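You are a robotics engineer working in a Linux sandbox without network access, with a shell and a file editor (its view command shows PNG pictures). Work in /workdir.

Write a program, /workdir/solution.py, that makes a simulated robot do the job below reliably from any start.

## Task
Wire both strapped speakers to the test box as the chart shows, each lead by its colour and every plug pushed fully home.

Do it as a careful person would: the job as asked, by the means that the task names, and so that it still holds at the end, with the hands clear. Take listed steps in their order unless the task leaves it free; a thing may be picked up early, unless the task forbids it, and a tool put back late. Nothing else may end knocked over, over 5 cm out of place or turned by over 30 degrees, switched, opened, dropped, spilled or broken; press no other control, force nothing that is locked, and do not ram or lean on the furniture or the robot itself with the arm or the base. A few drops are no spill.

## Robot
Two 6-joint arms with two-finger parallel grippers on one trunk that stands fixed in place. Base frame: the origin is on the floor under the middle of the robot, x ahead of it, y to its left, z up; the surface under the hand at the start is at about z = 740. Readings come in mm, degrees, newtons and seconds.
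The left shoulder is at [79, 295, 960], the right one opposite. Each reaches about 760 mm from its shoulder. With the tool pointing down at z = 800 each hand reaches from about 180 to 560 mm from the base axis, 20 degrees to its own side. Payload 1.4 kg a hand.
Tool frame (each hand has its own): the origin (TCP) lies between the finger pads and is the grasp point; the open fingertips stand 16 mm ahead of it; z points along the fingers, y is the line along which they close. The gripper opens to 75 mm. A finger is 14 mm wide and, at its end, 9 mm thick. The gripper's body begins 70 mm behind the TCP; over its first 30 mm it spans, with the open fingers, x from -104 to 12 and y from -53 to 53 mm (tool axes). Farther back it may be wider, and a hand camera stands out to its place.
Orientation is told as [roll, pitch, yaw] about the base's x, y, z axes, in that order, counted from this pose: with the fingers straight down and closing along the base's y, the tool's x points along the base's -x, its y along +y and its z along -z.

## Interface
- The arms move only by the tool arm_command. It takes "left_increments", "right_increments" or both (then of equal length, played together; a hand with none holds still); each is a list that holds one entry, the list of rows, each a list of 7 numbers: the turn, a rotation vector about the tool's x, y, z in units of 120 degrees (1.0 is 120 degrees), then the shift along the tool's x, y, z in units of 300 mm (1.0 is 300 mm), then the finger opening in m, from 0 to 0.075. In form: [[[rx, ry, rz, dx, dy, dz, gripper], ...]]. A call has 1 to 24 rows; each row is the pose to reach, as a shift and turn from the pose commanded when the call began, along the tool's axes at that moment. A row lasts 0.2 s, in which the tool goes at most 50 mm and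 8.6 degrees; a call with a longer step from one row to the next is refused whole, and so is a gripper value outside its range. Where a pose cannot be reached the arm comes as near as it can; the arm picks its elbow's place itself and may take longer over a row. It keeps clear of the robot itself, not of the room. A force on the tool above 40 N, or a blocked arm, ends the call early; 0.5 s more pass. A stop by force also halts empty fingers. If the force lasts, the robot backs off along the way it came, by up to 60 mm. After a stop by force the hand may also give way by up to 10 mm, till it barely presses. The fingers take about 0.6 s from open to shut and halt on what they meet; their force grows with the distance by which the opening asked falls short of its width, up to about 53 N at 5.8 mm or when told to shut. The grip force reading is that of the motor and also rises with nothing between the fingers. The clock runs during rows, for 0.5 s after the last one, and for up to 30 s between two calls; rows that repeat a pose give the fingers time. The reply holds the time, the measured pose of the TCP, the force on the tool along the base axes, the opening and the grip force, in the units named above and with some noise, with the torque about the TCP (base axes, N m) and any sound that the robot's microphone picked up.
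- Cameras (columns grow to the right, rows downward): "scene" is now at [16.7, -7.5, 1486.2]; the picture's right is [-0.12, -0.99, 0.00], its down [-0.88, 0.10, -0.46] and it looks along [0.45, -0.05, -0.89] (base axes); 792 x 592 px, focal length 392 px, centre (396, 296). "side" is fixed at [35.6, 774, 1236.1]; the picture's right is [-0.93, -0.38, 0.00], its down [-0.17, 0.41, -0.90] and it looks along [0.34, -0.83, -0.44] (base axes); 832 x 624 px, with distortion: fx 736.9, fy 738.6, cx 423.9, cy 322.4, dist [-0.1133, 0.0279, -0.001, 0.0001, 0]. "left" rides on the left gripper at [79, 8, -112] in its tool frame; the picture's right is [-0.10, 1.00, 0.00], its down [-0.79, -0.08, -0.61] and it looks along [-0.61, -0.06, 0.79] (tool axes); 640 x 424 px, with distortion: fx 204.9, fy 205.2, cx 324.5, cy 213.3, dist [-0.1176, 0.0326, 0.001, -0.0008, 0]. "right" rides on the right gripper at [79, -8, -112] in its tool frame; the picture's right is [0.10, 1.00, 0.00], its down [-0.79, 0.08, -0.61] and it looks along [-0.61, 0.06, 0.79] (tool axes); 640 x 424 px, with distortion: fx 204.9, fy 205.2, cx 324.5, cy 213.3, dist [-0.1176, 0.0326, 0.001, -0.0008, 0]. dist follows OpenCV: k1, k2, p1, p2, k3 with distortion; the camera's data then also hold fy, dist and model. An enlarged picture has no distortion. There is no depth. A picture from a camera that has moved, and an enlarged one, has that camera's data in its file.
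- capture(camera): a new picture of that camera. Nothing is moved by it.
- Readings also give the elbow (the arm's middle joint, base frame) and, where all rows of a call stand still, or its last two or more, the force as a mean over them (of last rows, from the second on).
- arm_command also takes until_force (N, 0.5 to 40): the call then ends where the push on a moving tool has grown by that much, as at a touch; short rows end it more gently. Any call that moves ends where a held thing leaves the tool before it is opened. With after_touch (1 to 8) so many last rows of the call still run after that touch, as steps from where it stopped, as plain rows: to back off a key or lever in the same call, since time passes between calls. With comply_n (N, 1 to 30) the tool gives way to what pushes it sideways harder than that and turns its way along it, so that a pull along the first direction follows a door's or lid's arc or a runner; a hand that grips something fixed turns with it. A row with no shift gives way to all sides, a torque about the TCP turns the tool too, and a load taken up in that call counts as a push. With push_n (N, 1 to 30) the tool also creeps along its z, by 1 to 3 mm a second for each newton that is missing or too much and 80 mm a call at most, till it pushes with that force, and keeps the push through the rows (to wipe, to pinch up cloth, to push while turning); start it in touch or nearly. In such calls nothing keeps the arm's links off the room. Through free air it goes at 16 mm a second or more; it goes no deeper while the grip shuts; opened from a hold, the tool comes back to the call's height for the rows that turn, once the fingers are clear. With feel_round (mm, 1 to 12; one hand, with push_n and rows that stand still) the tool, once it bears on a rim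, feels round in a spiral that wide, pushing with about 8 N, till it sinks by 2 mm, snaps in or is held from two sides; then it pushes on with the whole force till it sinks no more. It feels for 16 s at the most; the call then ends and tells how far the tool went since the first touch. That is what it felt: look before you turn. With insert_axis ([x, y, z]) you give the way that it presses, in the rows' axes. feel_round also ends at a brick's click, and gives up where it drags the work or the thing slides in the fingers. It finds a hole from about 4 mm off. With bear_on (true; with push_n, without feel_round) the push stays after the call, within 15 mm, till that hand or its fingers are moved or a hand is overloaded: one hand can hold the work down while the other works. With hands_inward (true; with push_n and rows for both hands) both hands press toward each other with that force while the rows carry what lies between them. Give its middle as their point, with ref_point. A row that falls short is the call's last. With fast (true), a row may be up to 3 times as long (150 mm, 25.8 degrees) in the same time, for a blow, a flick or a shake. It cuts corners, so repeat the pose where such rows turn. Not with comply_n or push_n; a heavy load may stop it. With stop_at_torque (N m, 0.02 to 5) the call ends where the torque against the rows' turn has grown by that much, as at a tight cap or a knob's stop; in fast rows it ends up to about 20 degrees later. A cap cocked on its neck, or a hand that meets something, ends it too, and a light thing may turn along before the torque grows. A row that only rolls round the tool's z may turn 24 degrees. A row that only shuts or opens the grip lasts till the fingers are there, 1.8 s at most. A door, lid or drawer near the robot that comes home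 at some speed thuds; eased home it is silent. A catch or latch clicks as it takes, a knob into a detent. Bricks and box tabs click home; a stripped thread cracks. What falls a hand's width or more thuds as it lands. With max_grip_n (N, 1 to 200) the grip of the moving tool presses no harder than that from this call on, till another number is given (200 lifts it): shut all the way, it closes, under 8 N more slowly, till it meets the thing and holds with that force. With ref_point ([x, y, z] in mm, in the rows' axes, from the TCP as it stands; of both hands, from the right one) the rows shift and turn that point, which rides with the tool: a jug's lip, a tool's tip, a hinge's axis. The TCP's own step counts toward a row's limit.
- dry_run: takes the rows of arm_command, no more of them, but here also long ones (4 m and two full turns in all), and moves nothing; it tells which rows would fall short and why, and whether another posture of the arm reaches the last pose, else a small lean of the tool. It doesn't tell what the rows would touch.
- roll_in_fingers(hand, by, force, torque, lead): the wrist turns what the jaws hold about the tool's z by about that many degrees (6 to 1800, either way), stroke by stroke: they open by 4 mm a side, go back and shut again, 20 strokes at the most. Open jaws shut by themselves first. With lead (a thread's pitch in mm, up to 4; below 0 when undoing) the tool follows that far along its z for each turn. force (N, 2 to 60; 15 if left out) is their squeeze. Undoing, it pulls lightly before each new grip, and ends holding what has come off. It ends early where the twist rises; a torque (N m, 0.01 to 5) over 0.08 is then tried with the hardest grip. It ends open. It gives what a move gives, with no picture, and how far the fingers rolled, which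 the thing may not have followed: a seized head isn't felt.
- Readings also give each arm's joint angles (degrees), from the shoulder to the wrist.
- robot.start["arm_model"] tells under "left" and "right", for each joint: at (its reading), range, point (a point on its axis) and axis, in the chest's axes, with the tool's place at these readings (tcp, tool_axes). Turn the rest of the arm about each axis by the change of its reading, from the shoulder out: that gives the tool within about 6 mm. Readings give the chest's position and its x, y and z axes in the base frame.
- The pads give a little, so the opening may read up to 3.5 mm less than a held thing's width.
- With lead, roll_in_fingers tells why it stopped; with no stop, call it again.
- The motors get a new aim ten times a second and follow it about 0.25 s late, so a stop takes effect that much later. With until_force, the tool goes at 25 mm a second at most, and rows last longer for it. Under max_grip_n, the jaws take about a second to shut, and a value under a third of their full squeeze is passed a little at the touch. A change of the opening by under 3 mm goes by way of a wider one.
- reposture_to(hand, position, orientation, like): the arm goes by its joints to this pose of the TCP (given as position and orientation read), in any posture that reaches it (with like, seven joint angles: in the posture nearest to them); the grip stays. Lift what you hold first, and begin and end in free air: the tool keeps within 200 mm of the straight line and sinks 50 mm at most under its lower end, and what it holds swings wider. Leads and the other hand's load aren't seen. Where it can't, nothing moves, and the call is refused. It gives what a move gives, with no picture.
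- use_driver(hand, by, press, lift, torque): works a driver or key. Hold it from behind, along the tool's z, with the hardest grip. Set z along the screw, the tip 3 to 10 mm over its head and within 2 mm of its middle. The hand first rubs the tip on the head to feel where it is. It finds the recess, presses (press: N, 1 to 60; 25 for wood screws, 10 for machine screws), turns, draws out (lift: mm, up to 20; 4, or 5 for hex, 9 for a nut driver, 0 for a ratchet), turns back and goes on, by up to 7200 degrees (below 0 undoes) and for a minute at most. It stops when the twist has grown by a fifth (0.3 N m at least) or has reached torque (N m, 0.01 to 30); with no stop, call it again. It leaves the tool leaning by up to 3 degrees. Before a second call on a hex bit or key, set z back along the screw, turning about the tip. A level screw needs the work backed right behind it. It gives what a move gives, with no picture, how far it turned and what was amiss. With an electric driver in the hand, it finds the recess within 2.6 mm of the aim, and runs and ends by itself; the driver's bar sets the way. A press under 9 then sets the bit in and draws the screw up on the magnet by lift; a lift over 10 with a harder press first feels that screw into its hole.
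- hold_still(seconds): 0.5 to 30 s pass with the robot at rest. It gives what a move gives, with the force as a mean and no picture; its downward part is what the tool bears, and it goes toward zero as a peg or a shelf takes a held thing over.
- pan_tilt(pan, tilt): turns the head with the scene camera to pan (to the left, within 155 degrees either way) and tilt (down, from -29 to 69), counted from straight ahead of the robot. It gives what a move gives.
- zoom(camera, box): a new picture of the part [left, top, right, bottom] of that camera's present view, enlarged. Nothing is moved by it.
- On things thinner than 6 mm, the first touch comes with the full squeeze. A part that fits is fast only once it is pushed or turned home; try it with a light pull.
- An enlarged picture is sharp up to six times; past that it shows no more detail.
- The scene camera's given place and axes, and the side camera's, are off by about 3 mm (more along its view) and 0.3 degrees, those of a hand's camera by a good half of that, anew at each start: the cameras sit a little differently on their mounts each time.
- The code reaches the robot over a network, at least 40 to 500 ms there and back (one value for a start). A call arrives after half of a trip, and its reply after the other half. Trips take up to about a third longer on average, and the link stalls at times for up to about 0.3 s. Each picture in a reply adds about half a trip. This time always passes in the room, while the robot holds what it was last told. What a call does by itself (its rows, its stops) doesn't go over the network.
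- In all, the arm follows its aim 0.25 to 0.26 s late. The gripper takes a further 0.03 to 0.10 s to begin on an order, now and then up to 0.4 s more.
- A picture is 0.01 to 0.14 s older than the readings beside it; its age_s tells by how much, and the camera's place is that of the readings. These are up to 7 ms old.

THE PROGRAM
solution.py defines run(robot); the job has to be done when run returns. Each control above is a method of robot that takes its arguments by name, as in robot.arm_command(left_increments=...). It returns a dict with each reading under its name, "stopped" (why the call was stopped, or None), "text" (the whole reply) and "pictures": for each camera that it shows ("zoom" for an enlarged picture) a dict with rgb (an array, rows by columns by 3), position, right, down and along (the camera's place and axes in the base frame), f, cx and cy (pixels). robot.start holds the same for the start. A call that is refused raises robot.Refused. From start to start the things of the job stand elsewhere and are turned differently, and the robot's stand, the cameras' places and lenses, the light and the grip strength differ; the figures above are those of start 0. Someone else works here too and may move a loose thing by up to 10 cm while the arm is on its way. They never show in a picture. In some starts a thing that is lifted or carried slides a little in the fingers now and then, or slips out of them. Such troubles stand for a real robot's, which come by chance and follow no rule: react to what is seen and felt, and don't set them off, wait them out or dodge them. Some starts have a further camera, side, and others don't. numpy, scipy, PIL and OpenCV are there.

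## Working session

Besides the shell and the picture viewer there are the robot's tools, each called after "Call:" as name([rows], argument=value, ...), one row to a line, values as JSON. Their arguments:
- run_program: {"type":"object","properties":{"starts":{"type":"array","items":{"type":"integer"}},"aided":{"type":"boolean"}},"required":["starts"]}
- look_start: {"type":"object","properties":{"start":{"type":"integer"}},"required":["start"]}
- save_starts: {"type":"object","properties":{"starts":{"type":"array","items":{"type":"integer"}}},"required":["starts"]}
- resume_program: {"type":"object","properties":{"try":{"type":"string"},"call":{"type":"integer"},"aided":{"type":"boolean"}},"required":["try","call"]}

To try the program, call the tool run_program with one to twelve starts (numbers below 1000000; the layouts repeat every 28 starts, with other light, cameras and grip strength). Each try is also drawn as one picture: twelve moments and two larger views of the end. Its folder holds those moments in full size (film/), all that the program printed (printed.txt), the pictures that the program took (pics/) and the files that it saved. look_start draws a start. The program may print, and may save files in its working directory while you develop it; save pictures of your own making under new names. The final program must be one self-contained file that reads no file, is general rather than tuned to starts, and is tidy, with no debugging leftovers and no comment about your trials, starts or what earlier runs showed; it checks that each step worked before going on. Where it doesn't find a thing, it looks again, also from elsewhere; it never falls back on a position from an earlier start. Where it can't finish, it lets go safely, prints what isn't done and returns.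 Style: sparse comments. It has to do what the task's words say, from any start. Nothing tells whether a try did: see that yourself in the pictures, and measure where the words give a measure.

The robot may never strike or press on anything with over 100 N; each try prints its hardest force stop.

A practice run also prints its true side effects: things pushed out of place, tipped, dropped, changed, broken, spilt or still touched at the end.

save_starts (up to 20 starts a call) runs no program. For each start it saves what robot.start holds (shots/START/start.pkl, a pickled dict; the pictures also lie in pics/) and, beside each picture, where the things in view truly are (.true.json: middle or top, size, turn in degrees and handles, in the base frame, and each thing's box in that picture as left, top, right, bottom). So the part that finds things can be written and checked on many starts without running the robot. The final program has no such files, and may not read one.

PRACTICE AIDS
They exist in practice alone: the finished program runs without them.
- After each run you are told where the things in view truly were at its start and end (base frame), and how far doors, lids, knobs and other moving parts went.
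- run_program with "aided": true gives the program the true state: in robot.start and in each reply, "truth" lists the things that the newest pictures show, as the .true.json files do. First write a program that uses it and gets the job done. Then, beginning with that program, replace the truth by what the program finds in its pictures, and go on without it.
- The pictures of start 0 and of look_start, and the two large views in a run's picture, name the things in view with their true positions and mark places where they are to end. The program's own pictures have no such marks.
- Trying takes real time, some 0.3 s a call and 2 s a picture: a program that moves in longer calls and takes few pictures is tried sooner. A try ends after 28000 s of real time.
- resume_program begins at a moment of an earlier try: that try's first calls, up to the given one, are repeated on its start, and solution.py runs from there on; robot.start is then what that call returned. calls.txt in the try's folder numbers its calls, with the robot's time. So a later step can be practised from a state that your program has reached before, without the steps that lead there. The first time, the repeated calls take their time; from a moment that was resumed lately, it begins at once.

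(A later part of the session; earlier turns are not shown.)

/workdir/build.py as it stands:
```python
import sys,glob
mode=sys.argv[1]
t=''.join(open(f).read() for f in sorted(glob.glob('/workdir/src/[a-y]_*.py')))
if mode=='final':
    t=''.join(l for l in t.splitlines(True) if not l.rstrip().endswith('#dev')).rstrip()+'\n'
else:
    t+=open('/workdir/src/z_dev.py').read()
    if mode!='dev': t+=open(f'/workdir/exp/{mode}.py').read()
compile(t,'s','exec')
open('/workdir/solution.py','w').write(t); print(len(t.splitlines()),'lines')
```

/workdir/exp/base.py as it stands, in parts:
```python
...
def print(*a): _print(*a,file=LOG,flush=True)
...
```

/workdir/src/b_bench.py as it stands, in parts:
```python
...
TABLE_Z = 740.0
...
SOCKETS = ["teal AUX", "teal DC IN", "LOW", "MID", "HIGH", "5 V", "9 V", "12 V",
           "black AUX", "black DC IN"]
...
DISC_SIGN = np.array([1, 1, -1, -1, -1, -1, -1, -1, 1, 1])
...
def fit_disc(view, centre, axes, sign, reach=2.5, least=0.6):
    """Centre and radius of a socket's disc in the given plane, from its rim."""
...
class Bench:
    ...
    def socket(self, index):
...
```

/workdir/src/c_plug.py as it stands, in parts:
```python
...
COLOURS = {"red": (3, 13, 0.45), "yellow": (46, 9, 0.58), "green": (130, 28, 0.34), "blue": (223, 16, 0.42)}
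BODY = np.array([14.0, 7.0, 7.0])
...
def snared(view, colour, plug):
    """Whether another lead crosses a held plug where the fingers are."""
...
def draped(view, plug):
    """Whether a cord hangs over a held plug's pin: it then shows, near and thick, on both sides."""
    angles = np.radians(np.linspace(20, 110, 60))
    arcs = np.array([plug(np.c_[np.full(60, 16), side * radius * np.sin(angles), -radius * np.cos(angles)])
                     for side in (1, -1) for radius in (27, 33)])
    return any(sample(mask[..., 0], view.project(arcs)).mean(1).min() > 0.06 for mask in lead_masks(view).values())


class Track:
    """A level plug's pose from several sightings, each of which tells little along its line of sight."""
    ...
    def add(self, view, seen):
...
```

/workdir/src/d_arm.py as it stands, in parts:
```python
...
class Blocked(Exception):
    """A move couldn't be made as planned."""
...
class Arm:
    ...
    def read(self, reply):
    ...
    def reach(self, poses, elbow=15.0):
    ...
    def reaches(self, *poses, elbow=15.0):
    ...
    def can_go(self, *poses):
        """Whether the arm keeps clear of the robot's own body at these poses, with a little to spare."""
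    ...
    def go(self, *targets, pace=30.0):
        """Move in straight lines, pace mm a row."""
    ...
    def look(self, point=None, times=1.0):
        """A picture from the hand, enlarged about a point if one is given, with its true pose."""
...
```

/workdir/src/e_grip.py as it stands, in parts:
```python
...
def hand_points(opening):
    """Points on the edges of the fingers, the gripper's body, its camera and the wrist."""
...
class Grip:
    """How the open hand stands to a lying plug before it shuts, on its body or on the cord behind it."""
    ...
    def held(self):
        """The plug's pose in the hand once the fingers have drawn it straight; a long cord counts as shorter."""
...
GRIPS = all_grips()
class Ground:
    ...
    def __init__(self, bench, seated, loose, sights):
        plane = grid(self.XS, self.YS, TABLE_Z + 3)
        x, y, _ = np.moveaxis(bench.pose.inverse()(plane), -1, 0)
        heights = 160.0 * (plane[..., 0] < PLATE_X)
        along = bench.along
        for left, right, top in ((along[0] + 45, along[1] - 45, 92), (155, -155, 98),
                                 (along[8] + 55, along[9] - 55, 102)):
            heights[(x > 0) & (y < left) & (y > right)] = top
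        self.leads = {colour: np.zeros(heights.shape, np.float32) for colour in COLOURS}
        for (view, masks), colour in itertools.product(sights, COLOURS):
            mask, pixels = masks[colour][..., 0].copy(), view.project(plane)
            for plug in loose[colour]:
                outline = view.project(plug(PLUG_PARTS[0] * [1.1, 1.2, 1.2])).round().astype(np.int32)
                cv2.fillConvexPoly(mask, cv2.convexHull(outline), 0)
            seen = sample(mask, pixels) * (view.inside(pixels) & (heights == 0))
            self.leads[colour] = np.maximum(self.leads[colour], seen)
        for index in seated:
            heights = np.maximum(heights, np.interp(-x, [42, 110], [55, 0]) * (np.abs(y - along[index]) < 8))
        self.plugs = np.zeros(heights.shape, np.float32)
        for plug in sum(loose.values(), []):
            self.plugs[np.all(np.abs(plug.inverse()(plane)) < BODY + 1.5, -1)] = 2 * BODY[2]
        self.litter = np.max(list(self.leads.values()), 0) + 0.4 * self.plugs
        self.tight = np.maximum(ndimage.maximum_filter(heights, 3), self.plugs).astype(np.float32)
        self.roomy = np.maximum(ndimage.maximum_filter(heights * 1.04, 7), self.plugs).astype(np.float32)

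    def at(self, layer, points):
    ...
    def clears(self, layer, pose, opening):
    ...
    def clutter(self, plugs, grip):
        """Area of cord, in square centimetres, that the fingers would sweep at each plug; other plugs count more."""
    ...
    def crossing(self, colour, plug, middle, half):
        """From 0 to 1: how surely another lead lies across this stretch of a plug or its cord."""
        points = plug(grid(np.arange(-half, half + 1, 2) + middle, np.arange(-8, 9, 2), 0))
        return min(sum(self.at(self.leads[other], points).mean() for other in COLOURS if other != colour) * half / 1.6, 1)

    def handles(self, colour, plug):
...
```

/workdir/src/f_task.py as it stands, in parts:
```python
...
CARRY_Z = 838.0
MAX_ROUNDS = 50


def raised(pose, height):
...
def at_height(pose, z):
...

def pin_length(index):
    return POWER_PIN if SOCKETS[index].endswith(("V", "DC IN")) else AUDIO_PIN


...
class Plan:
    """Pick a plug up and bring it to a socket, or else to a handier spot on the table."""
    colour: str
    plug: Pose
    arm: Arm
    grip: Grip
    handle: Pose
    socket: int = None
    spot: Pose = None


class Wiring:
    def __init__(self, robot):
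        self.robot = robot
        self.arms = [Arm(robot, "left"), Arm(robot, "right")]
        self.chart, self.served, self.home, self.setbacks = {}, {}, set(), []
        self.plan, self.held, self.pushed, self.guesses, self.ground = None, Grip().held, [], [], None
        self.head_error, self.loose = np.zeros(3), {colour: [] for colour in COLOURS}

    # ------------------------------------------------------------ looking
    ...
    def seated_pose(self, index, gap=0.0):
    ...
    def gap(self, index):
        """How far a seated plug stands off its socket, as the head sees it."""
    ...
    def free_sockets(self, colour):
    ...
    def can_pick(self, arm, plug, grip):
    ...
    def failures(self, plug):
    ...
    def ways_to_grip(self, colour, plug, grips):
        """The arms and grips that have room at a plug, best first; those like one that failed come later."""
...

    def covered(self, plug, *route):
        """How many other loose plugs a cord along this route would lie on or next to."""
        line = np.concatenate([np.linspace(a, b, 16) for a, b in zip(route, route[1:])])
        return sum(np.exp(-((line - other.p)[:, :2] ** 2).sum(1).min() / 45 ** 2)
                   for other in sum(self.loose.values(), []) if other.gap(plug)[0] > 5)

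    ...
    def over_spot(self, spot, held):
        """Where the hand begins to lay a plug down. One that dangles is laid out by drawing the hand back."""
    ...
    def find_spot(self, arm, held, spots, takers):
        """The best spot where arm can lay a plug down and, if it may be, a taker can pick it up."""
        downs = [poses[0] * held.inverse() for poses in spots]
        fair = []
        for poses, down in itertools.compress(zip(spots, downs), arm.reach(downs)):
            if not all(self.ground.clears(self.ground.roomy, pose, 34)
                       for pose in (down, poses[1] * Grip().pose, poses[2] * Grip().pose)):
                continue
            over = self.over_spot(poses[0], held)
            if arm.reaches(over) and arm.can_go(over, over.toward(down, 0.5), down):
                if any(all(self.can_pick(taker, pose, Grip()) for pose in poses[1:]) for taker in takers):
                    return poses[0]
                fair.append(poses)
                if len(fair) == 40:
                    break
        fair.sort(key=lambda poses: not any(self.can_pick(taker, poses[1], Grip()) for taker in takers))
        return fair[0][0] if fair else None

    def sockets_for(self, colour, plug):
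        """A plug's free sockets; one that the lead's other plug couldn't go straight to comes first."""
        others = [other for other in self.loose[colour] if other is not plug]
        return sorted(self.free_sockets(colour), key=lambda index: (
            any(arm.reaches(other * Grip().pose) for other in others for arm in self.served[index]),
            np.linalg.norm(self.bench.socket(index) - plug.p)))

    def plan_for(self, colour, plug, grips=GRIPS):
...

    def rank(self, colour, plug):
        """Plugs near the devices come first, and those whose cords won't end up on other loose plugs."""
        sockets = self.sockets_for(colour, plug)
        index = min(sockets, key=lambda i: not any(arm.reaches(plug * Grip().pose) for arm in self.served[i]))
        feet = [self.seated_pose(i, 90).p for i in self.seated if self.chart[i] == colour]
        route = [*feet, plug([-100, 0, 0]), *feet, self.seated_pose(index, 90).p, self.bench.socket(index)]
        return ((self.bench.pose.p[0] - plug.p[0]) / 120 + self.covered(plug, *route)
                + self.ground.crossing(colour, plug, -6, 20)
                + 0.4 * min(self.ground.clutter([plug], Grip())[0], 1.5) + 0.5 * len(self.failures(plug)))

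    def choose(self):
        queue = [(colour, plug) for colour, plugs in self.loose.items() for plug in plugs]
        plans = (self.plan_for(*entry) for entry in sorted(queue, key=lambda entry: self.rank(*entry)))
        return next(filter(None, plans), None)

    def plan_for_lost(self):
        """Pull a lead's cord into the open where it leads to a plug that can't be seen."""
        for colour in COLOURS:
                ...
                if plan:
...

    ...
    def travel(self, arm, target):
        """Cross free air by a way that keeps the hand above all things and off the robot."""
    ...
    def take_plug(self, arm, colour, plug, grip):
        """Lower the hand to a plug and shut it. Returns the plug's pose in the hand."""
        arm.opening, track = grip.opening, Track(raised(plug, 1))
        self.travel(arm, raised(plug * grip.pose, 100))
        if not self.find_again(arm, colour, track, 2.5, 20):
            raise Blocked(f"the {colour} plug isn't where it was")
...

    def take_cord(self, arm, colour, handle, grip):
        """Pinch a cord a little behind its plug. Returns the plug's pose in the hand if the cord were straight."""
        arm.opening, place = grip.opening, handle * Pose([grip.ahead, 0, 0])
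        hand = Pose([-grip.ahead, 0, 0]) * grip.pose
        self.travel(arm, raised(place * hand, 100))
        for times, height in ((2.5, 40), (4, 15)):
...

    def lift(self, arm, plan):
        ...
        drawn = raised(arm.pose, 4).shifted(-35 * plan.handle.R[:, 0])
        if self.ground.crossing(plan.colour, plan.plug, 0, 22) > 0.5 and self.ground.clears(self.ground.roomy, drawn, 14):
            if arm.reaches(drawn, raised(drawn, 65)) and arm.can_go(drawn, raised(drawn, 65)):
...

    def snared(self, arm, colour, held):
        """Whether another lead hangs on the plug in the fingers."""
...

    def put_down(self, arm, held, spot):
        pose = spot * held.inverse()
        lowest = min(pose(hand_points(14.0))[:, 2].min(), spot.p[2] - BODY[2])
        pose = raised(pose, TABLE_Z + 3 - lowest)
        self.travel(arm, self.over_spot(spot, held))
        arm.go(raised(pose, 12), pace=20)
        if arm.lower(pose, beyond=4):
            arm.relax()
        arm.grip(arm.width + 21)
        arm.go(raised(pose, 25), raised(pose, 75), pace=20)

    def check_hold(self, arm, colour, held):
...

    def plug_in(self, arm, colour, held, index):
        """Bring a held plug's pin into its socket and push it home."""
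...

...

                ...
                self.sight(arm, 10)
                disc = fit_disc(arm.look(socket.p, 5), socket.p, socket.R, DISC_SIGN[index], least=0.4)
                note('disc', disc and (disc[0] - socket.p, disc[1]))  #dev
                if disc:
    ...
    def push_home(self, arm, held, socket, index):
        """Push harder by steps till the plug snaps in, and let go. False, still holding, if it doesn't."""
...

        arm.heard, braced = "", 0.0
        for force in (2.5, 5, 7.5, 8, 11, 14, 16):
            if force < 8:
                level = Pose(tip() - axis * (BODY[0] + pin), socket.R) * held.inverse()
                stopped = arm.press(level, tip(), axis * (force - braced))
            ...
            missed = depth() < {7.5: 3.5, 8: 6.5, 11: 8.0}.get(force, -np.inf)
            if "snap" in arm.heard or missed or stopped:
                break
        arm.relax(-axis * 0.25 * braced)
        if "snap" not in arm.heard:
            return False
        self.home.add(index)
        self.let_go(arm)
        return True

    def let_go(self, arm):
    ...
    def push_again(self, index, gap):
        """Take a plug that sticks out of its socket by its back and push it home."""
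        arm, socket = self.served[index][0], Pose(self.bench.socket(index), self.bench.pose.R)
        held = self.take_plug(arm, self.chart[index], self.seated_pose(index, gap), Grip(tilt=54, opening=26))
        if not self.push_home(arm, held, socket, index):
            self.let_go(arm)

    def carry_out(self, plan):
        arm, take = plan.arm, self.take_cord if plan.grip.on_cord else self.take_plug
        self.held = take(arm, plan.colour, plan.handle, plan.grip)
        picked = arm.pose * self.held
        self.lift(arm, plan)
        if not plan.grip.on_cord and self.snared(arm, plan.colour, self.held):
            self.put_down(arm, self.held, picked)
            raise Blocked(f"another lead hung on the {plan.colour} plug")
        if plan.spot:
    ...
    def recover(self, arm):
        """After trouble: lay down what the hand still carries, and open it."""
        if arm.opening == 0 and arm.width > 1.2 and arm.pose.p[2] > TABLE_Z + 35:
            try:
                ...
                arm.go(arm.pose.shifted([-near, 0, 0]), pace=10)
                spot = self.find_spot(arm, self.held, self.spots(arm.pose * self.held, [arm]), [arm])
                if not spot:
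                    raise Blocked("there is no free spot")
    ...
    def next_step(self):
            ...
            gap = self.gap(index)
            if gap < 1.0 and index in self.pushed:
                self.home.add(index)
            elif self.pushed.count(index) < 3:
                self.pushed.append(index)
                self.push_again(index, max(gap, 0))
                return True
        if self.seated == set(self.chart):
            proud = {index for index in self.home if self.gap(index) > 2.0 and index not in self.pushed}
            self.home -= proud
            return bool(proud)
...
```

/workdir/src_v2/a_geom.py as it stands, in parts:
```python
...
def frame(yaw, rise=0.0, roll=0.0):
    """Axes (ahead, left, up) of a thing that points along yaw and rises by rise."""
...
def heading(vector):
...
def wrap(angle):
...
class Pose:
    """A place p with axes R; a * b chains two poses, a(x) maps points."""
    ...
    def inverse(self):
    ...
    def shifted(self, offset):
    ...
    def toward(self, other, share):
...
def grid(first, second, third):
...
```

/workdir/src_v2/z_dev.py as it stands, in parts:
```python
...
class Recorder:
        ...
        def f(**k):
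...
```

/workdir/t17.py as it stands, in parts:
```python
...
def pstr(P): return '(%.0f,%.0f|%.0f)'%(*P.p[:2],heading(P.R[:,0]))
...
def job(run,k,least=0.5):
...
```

View /workdir/viz/a.png

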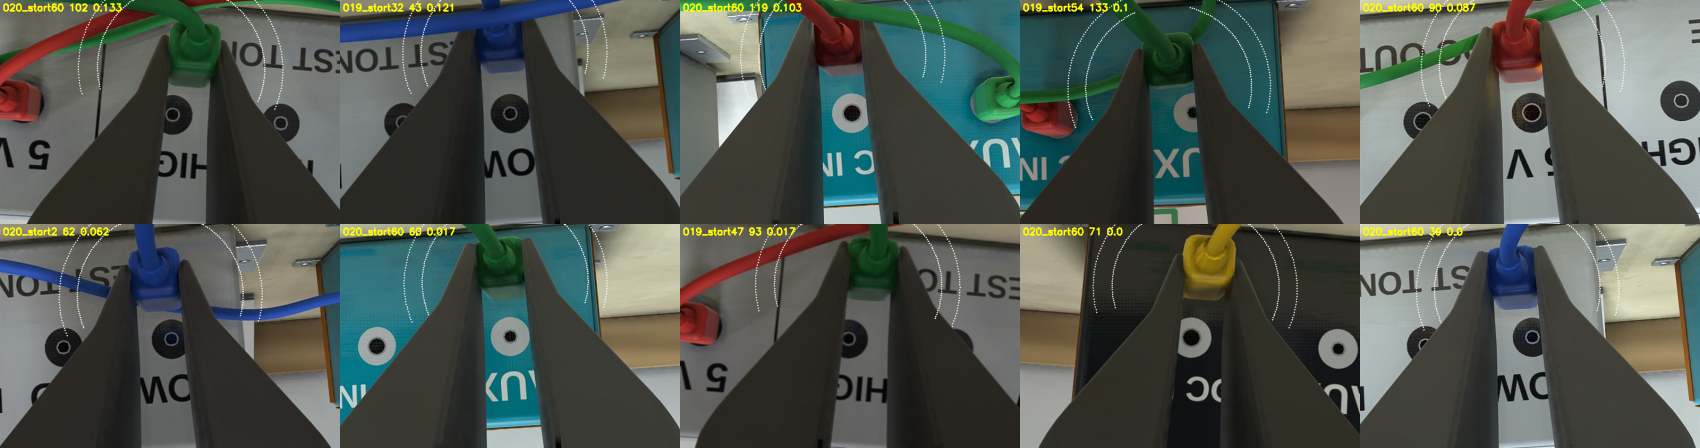

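```bash
cd /workdir && sed -i 's/np.linspace(20, 110, 60)/np.linspace(55, 115, 60)/' t20.py src/c_plug.py && python t20.py && sed -i 's/\.mean(1)\.min() > 0.06 for mask/.mean(1).min() > 0.05 for mask/' src/c_plug.py && python - <<'EOF'
p='src/f_task.py'; s=open(p).read()
def rep(a,b,c=1):
    global s
    assert s.count(a)==c,(s.count(a),a)
    s=s.replace(a,b)
i=s.index('    def snared(self, arm'); j=s.index('    def put_down(')
s=s[:i]+s[j:]
rep('''        if not plan.grip.on_cord and self.snared(arm, plan.colour, self.held):
''','''        plug = arm.pose * self.held
        if not plan.grip.on_cord and snared(arm.look(plug.p, 4.5), plan.colour, plug):
''')
rep('''        pose = spot * held.inverse()
        lowest = min(pose(hand_points(14.0))[:, 2].min(), spot.p[2] - BODY[2])
        pose = raised(pose, TABLE_Z + 3 - lowest)
        self.travel(arm, self.over_spot(spot, held))
''','''        pose = laying(spot, held)
        self.travel(arm, self.over_spot(spot, held))
''')
rep('''        arm.grip(arm.width + 21)
''','''        arm.grip(arm.width + 21)
        self.laid = spot
''')
rep('''def pin_length(index):''','''def laying(spot, held):
    """The hand's pose that brings a held plug, or else the fingertips, to just above the table at a spot."""
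    pose = spot * held.inverse()
    return raised(pose, TABLE_Z + 3 - min(pose(hand_points(14.0))[:, 2].min(), spot.p[2] - BODY[2]))


def pin_length(index):''')
rep('''        downs = [poses[0] * held.inverse() for poses in spots]
''','''        downs = [laying(poses[0], held) for poses in spots]
''')
rep('''        self.head_error, self.loose = np.zeros(3), {colour: [] for colour in COLOURS}
''','''        self.head_error, self.loose, self.laid = np.zeros(3), {colour: [] for colour in COLOURS}, Pose()
''')
# rank
i=s.index('    def rank(self'); j=s.index('    def choose(')
s=s[:i]+'''    def upset(self, colour, plug, index):
        """How much the cord would drag at other leads' loose plugs as this plug is taken to a socket."""
        cord, foot = self.ground.cord(colour), self.seated_pose(index, 80).p[:2]
        cord = np.r_[cord, [plug.p[:2], plug([-60, 0, 0])[:2]]]
        pull = max(np.linalg.norm(foot - cord.mean(0)) - np.linalg.norm(plug.p[:2] - cord.mean(0)), 0)
        swept = cv2.convexHull(np.float32(np.r_[cord, [foot]]))
        gaps = [-cv2.pointPolygonTest(swept, tuple(other.p[:2]), True)
                for lead, others in self.loose.items() if lead != colour for other in others]
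        return (0.2 + pull / 150) * np.exp(-(np.maximum(gaps, 0) / (35 + pull / 8)) ** 2).sum()

    def rank(self, colour, plug):
        """Plugs near the devices come first, and those whose cords will leave the other loose plugs alone."""
        upset = min(self.upset(colour, plug, index) for index in self.free_sockets(colour))
        return ((self.bench.pose.p[0] - plug.p[0]) / 120 + upset - 0.5 * (plug.gap(self.laid)[0] < 60)
                + self.ground.crossing(colour, plug, -6, 20)
                + 0.4 * min(self.ground.clutter([plug], Grip())[0], 1.5) + 0.5 * len(self.failures(plug)))

'''+s[j:]
rep('''                disc = fit_disc(arm.look(socket.p, 5), socket.p, socket.R, DISC_SIGN[index], least=0.4)
''','''                view = arm.look(socket.p, 5)
                if draped(view, arm.pose * held):
                    note('TROUBLE draped')  #dev
                    if attempt:
                        raise Blocked(f"a cord hangs over the {colour} plug's pin")
                    self.tip_off(arm, held)
                    continue
                disc = fit_disc(view, socket.p, socket.R, DISC_SIGN[index], least=0.4)
''')
rep('''    def plug_in(self, arm''','''    def tip_off(self, arm, held):
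        """Point a held plug downward for a moment, so that a cord on its pin slides off."""
        level = at_height(arm.pose, CARRY_Z).shifted([-60, 0, 0])
        arm.go(level, level * held * Pose(R=frame(0, -62)) * held.inverse(), level)

    def plug_in(self, arm''')
rep('''        arm.heard, braced = "", 0.0
        for force in (2.5, 5, 7.5, 8, 11, 14, 16):
''','''        arm.heard, braced = "", 0.0
        for force in (2.5, 5, 7.5, 8, 11, 14, 16):
            snapped = "snap" in arm.heard
''')
rep('''            if "snap" in arm.heard or missed or stopped:
                break
''','''            if missed or stopped or ("snap" in arm.heard and force > (8 if snapped else 11)):
                break
''')
rep('''        if "snap" not in arm.heard:
            return False
        self.home.add(index)
        self.let_go(arm)
        return True
''','''        if "snap" not in arm.heard:
            return False
        self.home.add(index)
        self.let_go(arm)
        return True
''')
rep('''        held = self.take_plug(arm, self.chart[index], self.seated_pose(index, gap), Grip(tilt=54, opening=26))
        if not self.push_home(arm, held, socket, index):
            self.let_go(arm)
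''','''        held = self.take_plug(arm, self.chart[index], self.seated_pose(index, gap), Grip(tilt=54, opening=26))
        if not self.push_home(arm, held, socket, index):
            self.let_go(arm)

    def pull_out(self, index, gap):
        """Unplug what doesn't go home, tip off any cord caught on its pin, and lay it down for a new start."""
        arm, grip = self.served[index][0], Grip(tilt=54, opening=26)
        self.held = self.take_plug(arm, self.chart[index], self.seated_pose(index, gap), grip)
        arm.go(arm.pose.shifted(-50 * self.bench.pose.R[:, 0]), pace=3)
        self.tip_off(arm, self.held)
        raise Blocked(f"the plug in {SOCKETS[index]} didn't go home")
''')
rep('''            if gap < 1.0 and index in self.pushed:
                self.home.add(index)
            elif self.pushed.count(index) < 3:
                self.pushed.append(index)
                self.push_again(index, max(gap, 0))
                return True
        if self.seated == set(self.chart):
            proud = {index for index in self.home if self.gap(index) > 2.0 and index not in self.pushed}
''','''            if gap < HOME_GAP and index in self.pushed:
                self.home.add(index)
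            elif self.pushed.count(index) < 5:
                self.pushed.append(index)
                mend = self.pull_out if self.pushed.count(index) == 3 and gap > 2.5 else self.push_again
                mend(index, max(gap, 0))
                return True
        if self.seated == set(self.chart):
            proud = {index for index in self.home if self.gap(index) > HOME_GAP and self.pushed.count(index) < 5}
''')
rep('''MAX_ROUNDS = 50
''','''MAX_ROUNDS = 50
HOME_GAP = 1.2
''')
rep('''        if self.ground.crossing(plan.colour, plan.plug, 0, 22) > 0.5 and self.ground.clears(self.ground.roomy, drawn, 14):''',
'''        if self.ground.crossing(plan.colour, plan.plug, 4, 26) > 0.5 and self.ground.clears(self.ground.roomy, drawn, 14):''')
open(p,'w').write(s)

p='src/e_grip.py'; s=open(p).read()
rep('''        """From 0 to 1: how surely another lead lies across this stretch of a plug or its cord."""
        points = plug(grid(np.arange(-half, half + 1, 2) + middle, np.arange(-8, 9, 2), 0))
        return min(sum(self.at(self.leads[other], points).mean() for other in COLOURS if other != colour) * half / 1.6, 1)
''','''        """From 0 to 1: how surely a cord lies across this stretch of a plug; its own shows only on the pin."""
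        points = grid(np.arange(-half, half + 1, 2) + middle, np.arange(-8, 9, 2), 0)
        cover = sum(self.at(layer, plug(points)) * ((lead != colour) | (points[..., 0] > BODY[0] + 3))
                    for lead, layer in self.leads.items())
        return min(cover.mean() * half / 1.6, 1)

    def cord(self, colour):
        """The places where a lead shows."""
        return grid(self.XS, self.YS, 0)[ndimage.uniform_filter(self.leads[colour], 5) > 0.3][:, :2]
''')
open(p,'w').write(s)
EOF
cat > t23.py <<'EOF'
# ranks on the first survey (and later ones) of earlier runs
exec(open('t17.py').read().split("if __name__")[0])
def note(*a): pass
for a in sys.argv[1:]:
    run,k=a.split(':'); J=job(run,int(k))
    q=sorted([(J.rank(c,p),c,p) for c in J.loose for p in J.loose[c]],key=lambda e:e[0])
    print(a,sorted(J.seated),' '.join('%s%s %.1f(%s)'%(c[0],pstr(p),r,'/'.join('%.1f'%J.upset(c,p,i) for i in J.free_sockets(c))) for r,c,p in q))
EOF
python t23.py 020_start57:14 020_start57:38 020_start57:45 020_start2:14 020_start2:46 020_start2:54 020_start60:14
```

```text
100 [(0.167, '019_start32', '43', 'blue'), (0.1, '020_start2', '62', 'blue'), (0.0, '020_start60', '90', 'red'), (0.0, '020_start60', '71', 'yellow'), (0.0, '020_start60', '60', 'green'), (0.0, '020_start60', '39', 'blue'), (0.0, '020_start60', '21', 'yellow'), (0.0, '020_start60', '142', 'blue'), (0.0, '020_start60', '119', 'red'), (0.0, '020_start60', '102', 'green'), (0.0, '020_start57', '75', 'red'), (0.0, '020_start57', '54', 'blue')]
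020_start57:14 [] b(376,114|-59) 0.7(0.1/11.6) b(340,87|-54) 1.0(0.1/11.6) y(318,-31|83) 1.1(0.0/0.0) r(286,107|-94) 1.4(0.0/2.2) r(240,98|-102) 1.7(0.0/1.9) y(274,-26|84) 1.8(0.0/0.0) g(258,41|123) 2.6(12.3/1.0) g(221,17|123) 2.8(12.4/0.9)
020_start57:38 [2, 7] r(286,107|-93) 1.4(0.0/1.3) r(240,98|-102) 1.7(0.0/1.2) y(274,-25|84) 1.8(0.0) g(258,41|123) 2.2(8.2/0.7) g(221,17|122) 2.5(8.3/0.6) b(340,87|-54) 10.6(9.7)
020_start57:45 [2, 7] y(274,-25|84) 1.8(0.0) r(269,96|-74) 2.1(0.0/1.1) g(258,41|123) 2.3(8.1/0.7) r(237,99|-90) 2.4(0.0/1.3) g(221,17|122) 2.6(8.3/0.7) b(373,29|-42) 8.3(7.7)
020_start2:14 [] b(448,127|-89) 0.3(0.0/8.9) b(405,125|-88) 0.7(0.0/8.8) y(404,-32|116) 0.7(0.0/0.0) y(364,-51|116) 1.1(0.0/0.0) r(348,29|-120) 1.3(0.1/1.5) r(309,50|-120) 1.6(0.1/2.0) g(293,-32|96) 3.6(12.2/2.0) g(250,-36|96) 4.1(12.2/2.1)
020_start2:46 [7, 9] b(448,127|-88) 0.4(0.0/3.7) b(405,125|-88) 0.7(0.0/3.7) r(348,29|-120) 1.3(0.1/0.4) r(309,50|-120) 1.6(0.1/0.6) g(293,-32|95) 2.3(7.9/0.7) g(250,-36|96) 2.8(8.0/0.8)
020_start2:54 [7, 9] b(412,-82|-59) 0.8(0.2/2.2) b(402,115|-46) 0.9(0.2/6.0) r(348,29|-120) 1.6(0.1/0.7) r(310,50|-120) 1.6(0.1/0.9) g(293,-32|96) 2.7(8.2/1.0) g(250,-36|96) 3.2(8.2/1.2)
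020_start60:14 [] b(510,134|-99) 0.5(0.0/9.9) b(474,142|-95) 0.7(0.0/10.1) y(482,8|66) 0.9(0.3/0.4) y(442,25|66) 1.2(0.3/0.4) r(358,62|-119) 1.6(0.0/1.3) r(319,80|-124) 1.9(0.0/1.2) g(478,-136|97) 4.7(15.2/3.9) g(434,-141|97) 5.5(15.2/3.9)
```

```bash
cd /workdir && python - <<'EOF'
p='src/f_task.py'; s=open(p).read()
def rep(a,b,c=1):
    global s
    assert s.count(a)==c,(s.count(a),a)
    s=s.replace(a,b)
rep('(35 + pull / 8)','(25 + pull / 15)')
rep('''        """A plug's free sockets; one that the lead's other plug couldn't go straight to comes first."""
        others = [other for other in self.loose[colour] if other is not plug]
        return sorted(self.free_sockets(colour), key=lambda index: (
            any(arm.reaches(other * Grip().pose) for other in others for arm in self.served[index]),
            np.linalg.norm(self.bench.socket(index) - plug.p)))
''','''        """A plug's free sockets, the best first; one that the lead's other plug could go straight to is left to it."""
        others = [other for other in self.loose[colour] if other is not plug]
        return sorted(self.free_sockets(colour), key=lambda index: self.upset(colour, plug, index) + 0.7 * any(
            arm.reaches(other * Grip().pose) for other in others for arm in self.served[index]))
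''')
open(p,'w').write(s)
EOF
python t23.py 020_start57:38 020_start2:46 020_start60:14; python t17.py 020_start57:38 020_start2:14 020_start60:14 | grep -- '->'; python build.py dev
```

```text
020_start57:38 [2, 7] r(286,107|-93) 1.4(0.0/1.0) r(240,98|-102) 1.7(0.0/0.9) y(274,-25|84) 1.7(0.0) g(258,41|123) 2.1(7.9/0.5) g(221,17|122) 2.4(8.2/0.5) b(340,87|-54) 9.7(8.8)
020_start2:46 [7, 9] b(448,127|-88) 0.4(0.0/1.4) b(405,125|-88) 0.7(0.0/1.4) r(348,29|-120) 1.3(0.1/0.2) r(309,50|-120) 1.6(0.1/0.3) g(293,-32|95) 2.0(6.7/0.4) g(250,-36|96) 2.5(6.7/0.5)
020_start60:14 [] b(510,134|-99) 0.5(0.0/8.9) b(474,142|-95) 0.7(0.0/9.0) y(482,8|66) 0.9(0.3/0.4) y(442,25|66) 1.2(0.3/0.4) r(358,62|-119) 1.6(0.0/1.1) r(319,80|-124) 1.9(0.0/1.0) g(478,-136|97) 3.8(12.7/2.9) g(434,-141|97) 4.5(12.7/2.9)
  -> red (286,107|-93) left Grip(tilt=46, roll=0, swing=0, opening=25, aside=0, ahead=-9, rise=0) 1 None 2s
  -> blue (448,127|-89) left Grip(tilt=46, roll=0, swing=20, opening=34, aside=0, ahead=-2, rise=0) None (285,140|-90) 6s
  -> blue (510,134|-99) left Grip(tilt=46, roll=9, swing=20, opening=25, aside=0, ahead=-2, rise=0) None (328,180|-60) 5s
1646 lines
```

```bash
cd /workdir && python - <<'EOF'
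p='src/f_task.py'; s=open(p).read()
def rep(a,b,c=1):
    global s
    assert s.count(a)==c,(s.count(a),a)
    s=s.replace(a,b)
i=s.index('    def covered(self'); j=s.index('    def plan_for_lost(')
s=s[:i]+'''    def covered(self, plug, start, end):
        """How many other loose plugs a cord between these points would lie on or next to."""
        line = np.linspace(start, end, 16)
        return sum(np.exp(-((line - other.p)[:, :2] ** 2).sum(1).min() / 40 ** 2)
                   for other in sum(self.loose.values(), []) if other.gap(plug)[0] > 5)

    def upset(self, colour, plug, place):
        """How much the cord would drag at other leads' loose plugs as this plug is taken to a place."""
        cord = np.r_[self.ground.cords[colour], [plug.p[:2], plug([-60, 0, 0])[:2]]]
        pull = max(np.linalg.norm(place[:2] - cord.mean(0)) - np.linalg.norm(plug.p[:2] - cord.mean(0)), 0)
        swept = cv2.convexHull(np.float32(np.r_[cord, [place[:2]]]))
        gaps = [-cv2.pointPolygonTest(swept, tuple(other.p[:2]), True)
                for lead, others in self.loose.items() if lead != colour for other in others]
        return (0.2 + pull / 150) * np.exp(-(np.maximum(gaps, 0) / (25 + pull / 15)) ** 2).sum()

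    def harm(self, colour, plug, index):
        """How much harder the other loose plugs would be to get at once this one sits in that socket."""
        foot = self.seated_pose(index, 80).p
        return self.upset(colour, plug, foot) + self.covered(plug, self.bench.socket(index), foot)

    def spots(self, colour, plug, takers):
        """Places to lay a plug down, best first: each one's cost and the poses in which it may come to rest there."""
        ground, face, tail = self.ground, self.bench.pose.p[0], plug([-150, 0, 0])
        around = grid(np.arange(-30, 35, 3), np.arange(-30, 31, 3), 0).reshape(-1, 3)
        costs, options = [], []
        for x, y in itertools.product(np.arange(face - 85, max(face - 235, 240), -15), range(-260, 261, 20)):
            place = np.array([x, y, TABLE_Z + BODY[2]])
            cost = (self.covered(plug, tail, place) + 0.6 * self.upset(colour, plug, place) + 0.2 * (x > face - 110)
                    + 0.04 * ground.at(ground.litter, place + around).sum() + np.linalg.norm(place - plug.p) / 300
                    + max((plug.p - place) @ plug.R[:, 0] - 30, 0) / 60 + max(min(plug.p[0], face - 130) - x, 0) / 150)
            for yaw in range(-90, 91, 15):
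                # Once let go, the plug swings part of the way into line with its cord.
                strain = wrap(heading(place - tail) - yaw)
                if abs(strain) < 135:
                    costs.append(cost + abs(strain) / 200)
                    options.append([Pose(place, frame(yaw + share * strain)) for share in (0, 0.3, 0.55)])
        ups = [pose * Grip().pose for poses in options for pose in poses[1:]]
        handy = np.max([taker.reach(ups, elbow=25).reshape(-1, 2).sum(1) for taker in takers], 0)
        costs += 1.5 * ground.clutter([poses[1] for poses in options], Grip()) + np.array([4, 1, 0])[handy]
        return [(costs[k], options[k]) for k in np.argsort(costs)]

    def over_spot(self, spot, held):
        """Where the hand begins to lay a plug down. One that dangles is laid out by drawing the hand back."""
        dangle = max(np.linalg.norm(held.p) - 45, 0)
        return at_height(spot * held.inverse(), CARRY_Z - 15 + 0.6 * dangle).shifted(dangle * spot.R[:, 0])

    def find_spot(self, arm, held, spots, takers):
        """The best spot where arm can lay a plug down and, if it may be, a taker can pick it up; its cost first."""
        downs, best, tried = [laying(poses[0], held) for _, poses in spots], (np.inf, None), 0
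        for (cost, poses), down in itertools.compress(zip(spots, downs), arm.reach(downs)):
            if cost >= best[0] or tried == 40:
                break
            if not all(self.ground.clears(self.ground.roomy, pose, 34)
                       for pose in (down, poses[1] * Grip().pose, poses[2] * Grip().pose)):
                continue
            over = self.over_spot(poses[0], held)
            if arm.reaches(over) and arm.can_go(over, over.toward(down, 0.5), down):
                tried += 1
                cost += min(sum(1.5 * (not self.can_pick(taker, pose, Grip())) for pose in poses[1:]) for taker in takers)
                best = min(best, (cost, poses[0]), key=lambda entry: entry[0])
        return best

    def sockets_for(self, colour, plug):
        """A plug's free sockets, the best first; one that the lead's other plug could go straight to is left to it."""
        others = [other for other in self.loose[colour] if other is not plug]
        return sorted(self.free_sockets(colour), key=lambda index: self.harm(colour, plug, index) + 0.7 * any(
            arm.reaches(other * Grip().pose) for other in others for arm in self.served[index]))

    def plan_for(self, colour, plug, grips=GRIPS):
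        sockets, hopeless, spots = self.sockets_for(colour, plug), set(), None
        for cost, arm, grip, handle in self.ways_to_grip(colour, plug, grips):
            kind = (arm, grip.tilt, grip.swing == 180, grip.on_cord and grip.ahead)
            if kind in hopeless or not self.can_pick(arm, handle, grip):
                continue
            note('  way', round(cost, 2), grip, arm.side)  #dev
            for index in sockets if grip.fits_socket else []:
                for server in self.served[index]:
                    if server is arm or self.can_pick(server, plug, grip):
                        cost = 0.4 * cost + self.harm(colour, plug, index)
                        return Plan(colour, plug, server, grip, handle, cost, socket=index)
            takers = self.served[sockets[0]]
            spots = spots or self.spots(colour, plug, takers)
            toll, spot = self.find_spot(arm, grip.held, spots, takers)
            if spot:
                cost = 0.4 * (cost + toll) + self.harm(colour, plug, sockets[0])
                return Plan(colour, plug, arm, grip, handle, cost, spot=spot)
            hopeless.add(kind)
        return None

    def rank(self, colour, plug):
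        """Plugs near the devices come first, as their cords will stay clear of the others."""
        return ((self.bench.pose.p[0] - plug.p[0]) / 120 - 0.5 * (plug.gap(self.laid)[0] < 60)
                + 0.5 * self.ground.crossing(colour, plug, -6, 20) + 0.5 * len(self.failures(plug)))

    def choose(self):
        """The plan that is easiest and does the least harm."""
        queue = [(self.rank(colour, plug), min(self.harm(colour, plug, index) for index in self.free_sockets(colour)),
                  colour, plug) for colour, plugs in self.loose.items() for plug in plugs]
        best = (np.inf, None)
        for rank, harm, colour, plug in sorted(queue, key=lambda entry: entry[0] + entry[1]):
            plan = rank + harm + 0.15 < best[0] and self.plan_for(colour, plug)
            if plan: note('  option', colour, pstr(plug), '%.2f %.2f %.2f' % (rank, harm, plan.cost), plan.socket, plan.spot and pstr(plan.spot))  #dev
            if plan and rank + plan.cost < best[0]:
                best = (rank + plan.cost, plan)
        return best[1]

'''+s[j:]
rep('''    handle: Pose
    socket''','''    handle: Pose
    cost: float
    socket''')
rep('''                spot = self.find_spot(arm, self.held, self.spots(arm.pose * self.held, [arm]), [arm])
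''','''                spots = self.spots(self.colour, arm.pose * self.held, [arm])
                spot = self.find_spot(arm, self.held, spots, [arm])[1]
''')
rep('''        self.plan, self.held, self.pushed, self.guesses, self.ground = None, Grip().held, [], [], None
''','''        self.plan, self.pushed, self.guesses, self.ground = None, [], [], None
        self.colour, self.held = None, None
''')
rep('''        arm.opening, track = grip.opening, Track(raised(plug, 1))
''','''        arm.opening, track = grip.opening, Track(raised(plug, 1))
        self.colour, self.held = colour, grip.held
''')
rep('''        arm.opening, place = grip.opening, handle * Pose([grip.ahead, 0, 0])
''','''        arm.opening, place = grip.opening, handle * Pose([grip.ahead, 0, 0])
        self.colour, self.held = colour, grip.held
''')
rep('''        if arm.opening == 0 and arm.width > 1.2 and arm.pose.p[2] > TABLE_Z + 35:''','''        if self.held and arm.opening == 0 and arm.width > 1.2 and arm.pose.p[2] > TABLE_Z + 35:''')
open(p,'w').write(s)
p='src/e_grip.py'; s=open(p).read()
rep('''
    def cord(self, colour):
        """The places where a lead shows."""
        return grid(self.XS, self.YS, 0)[ndimage.uniform_filter(self.leads[colour], 5) > 0.3][:, :2]
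''','')
rep('''        self.litter = ''','''        self.cords = {colour: plane[ndimage.uniform_filter(layer, 5) > 0.3][::4, :2] for colour, layer in self.leads.items()}
        self.litter = ''')
open(p,'w').write(s)
EOF
python t17.py 020_start57:14 020_start57:38 020_start2:14 020_start2:46 020_start60:14 | grep -- '->\|option' | cut -c1-170
```

```text
  option blue (376,114|-59) 0.60 0.09 0.15 2 None
  -> blue (376,114|-59) left Grip(tilt=46, roll=0, swing=0, opening=34, aside=0, ahead=-9, rise=0) 2 None 1s
  option red (286,107|-93) 1.34 0.00 0.15 1 None
  -> red (286,107|-93) left Grip(tilt=46, roll=0, swing=0, opening=25, aside=0, ahead=-9, rise=0) 1 None 1s
  option yellow (404,-32|116) 0.72 0.00 0.59 None (405,20|90)
  option yellow (364,-51|116) 1.06 0.00 0.06 9 None
  -> yellow (364,-51|116) right Grip(tilt=46, roll=0, swing=0, opening=34, aside=0, ahead=-9, rise=0) 9 None 4s
  option red (348,29|-120) 1.19 0.09 0.15 1 None
  -> red (348,29|-120) left Grip(tilt=46, roll=0, swing=0, opening=34, aside=0, ahead=-9, rise=0) 1 None 2s
  option yellow (482,8|66) 0.54 0.37 0.43 9 None
  -> yellow (482,8|66) right Grip(tilt=46, roll=0, swing=0, opening=34, aside=0, ahead=-9, rise=0) 9 None 1s
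```

```bash
cd /workdir && python build.py dev && cp -r src src_v3
```

```text
1657 lines
```

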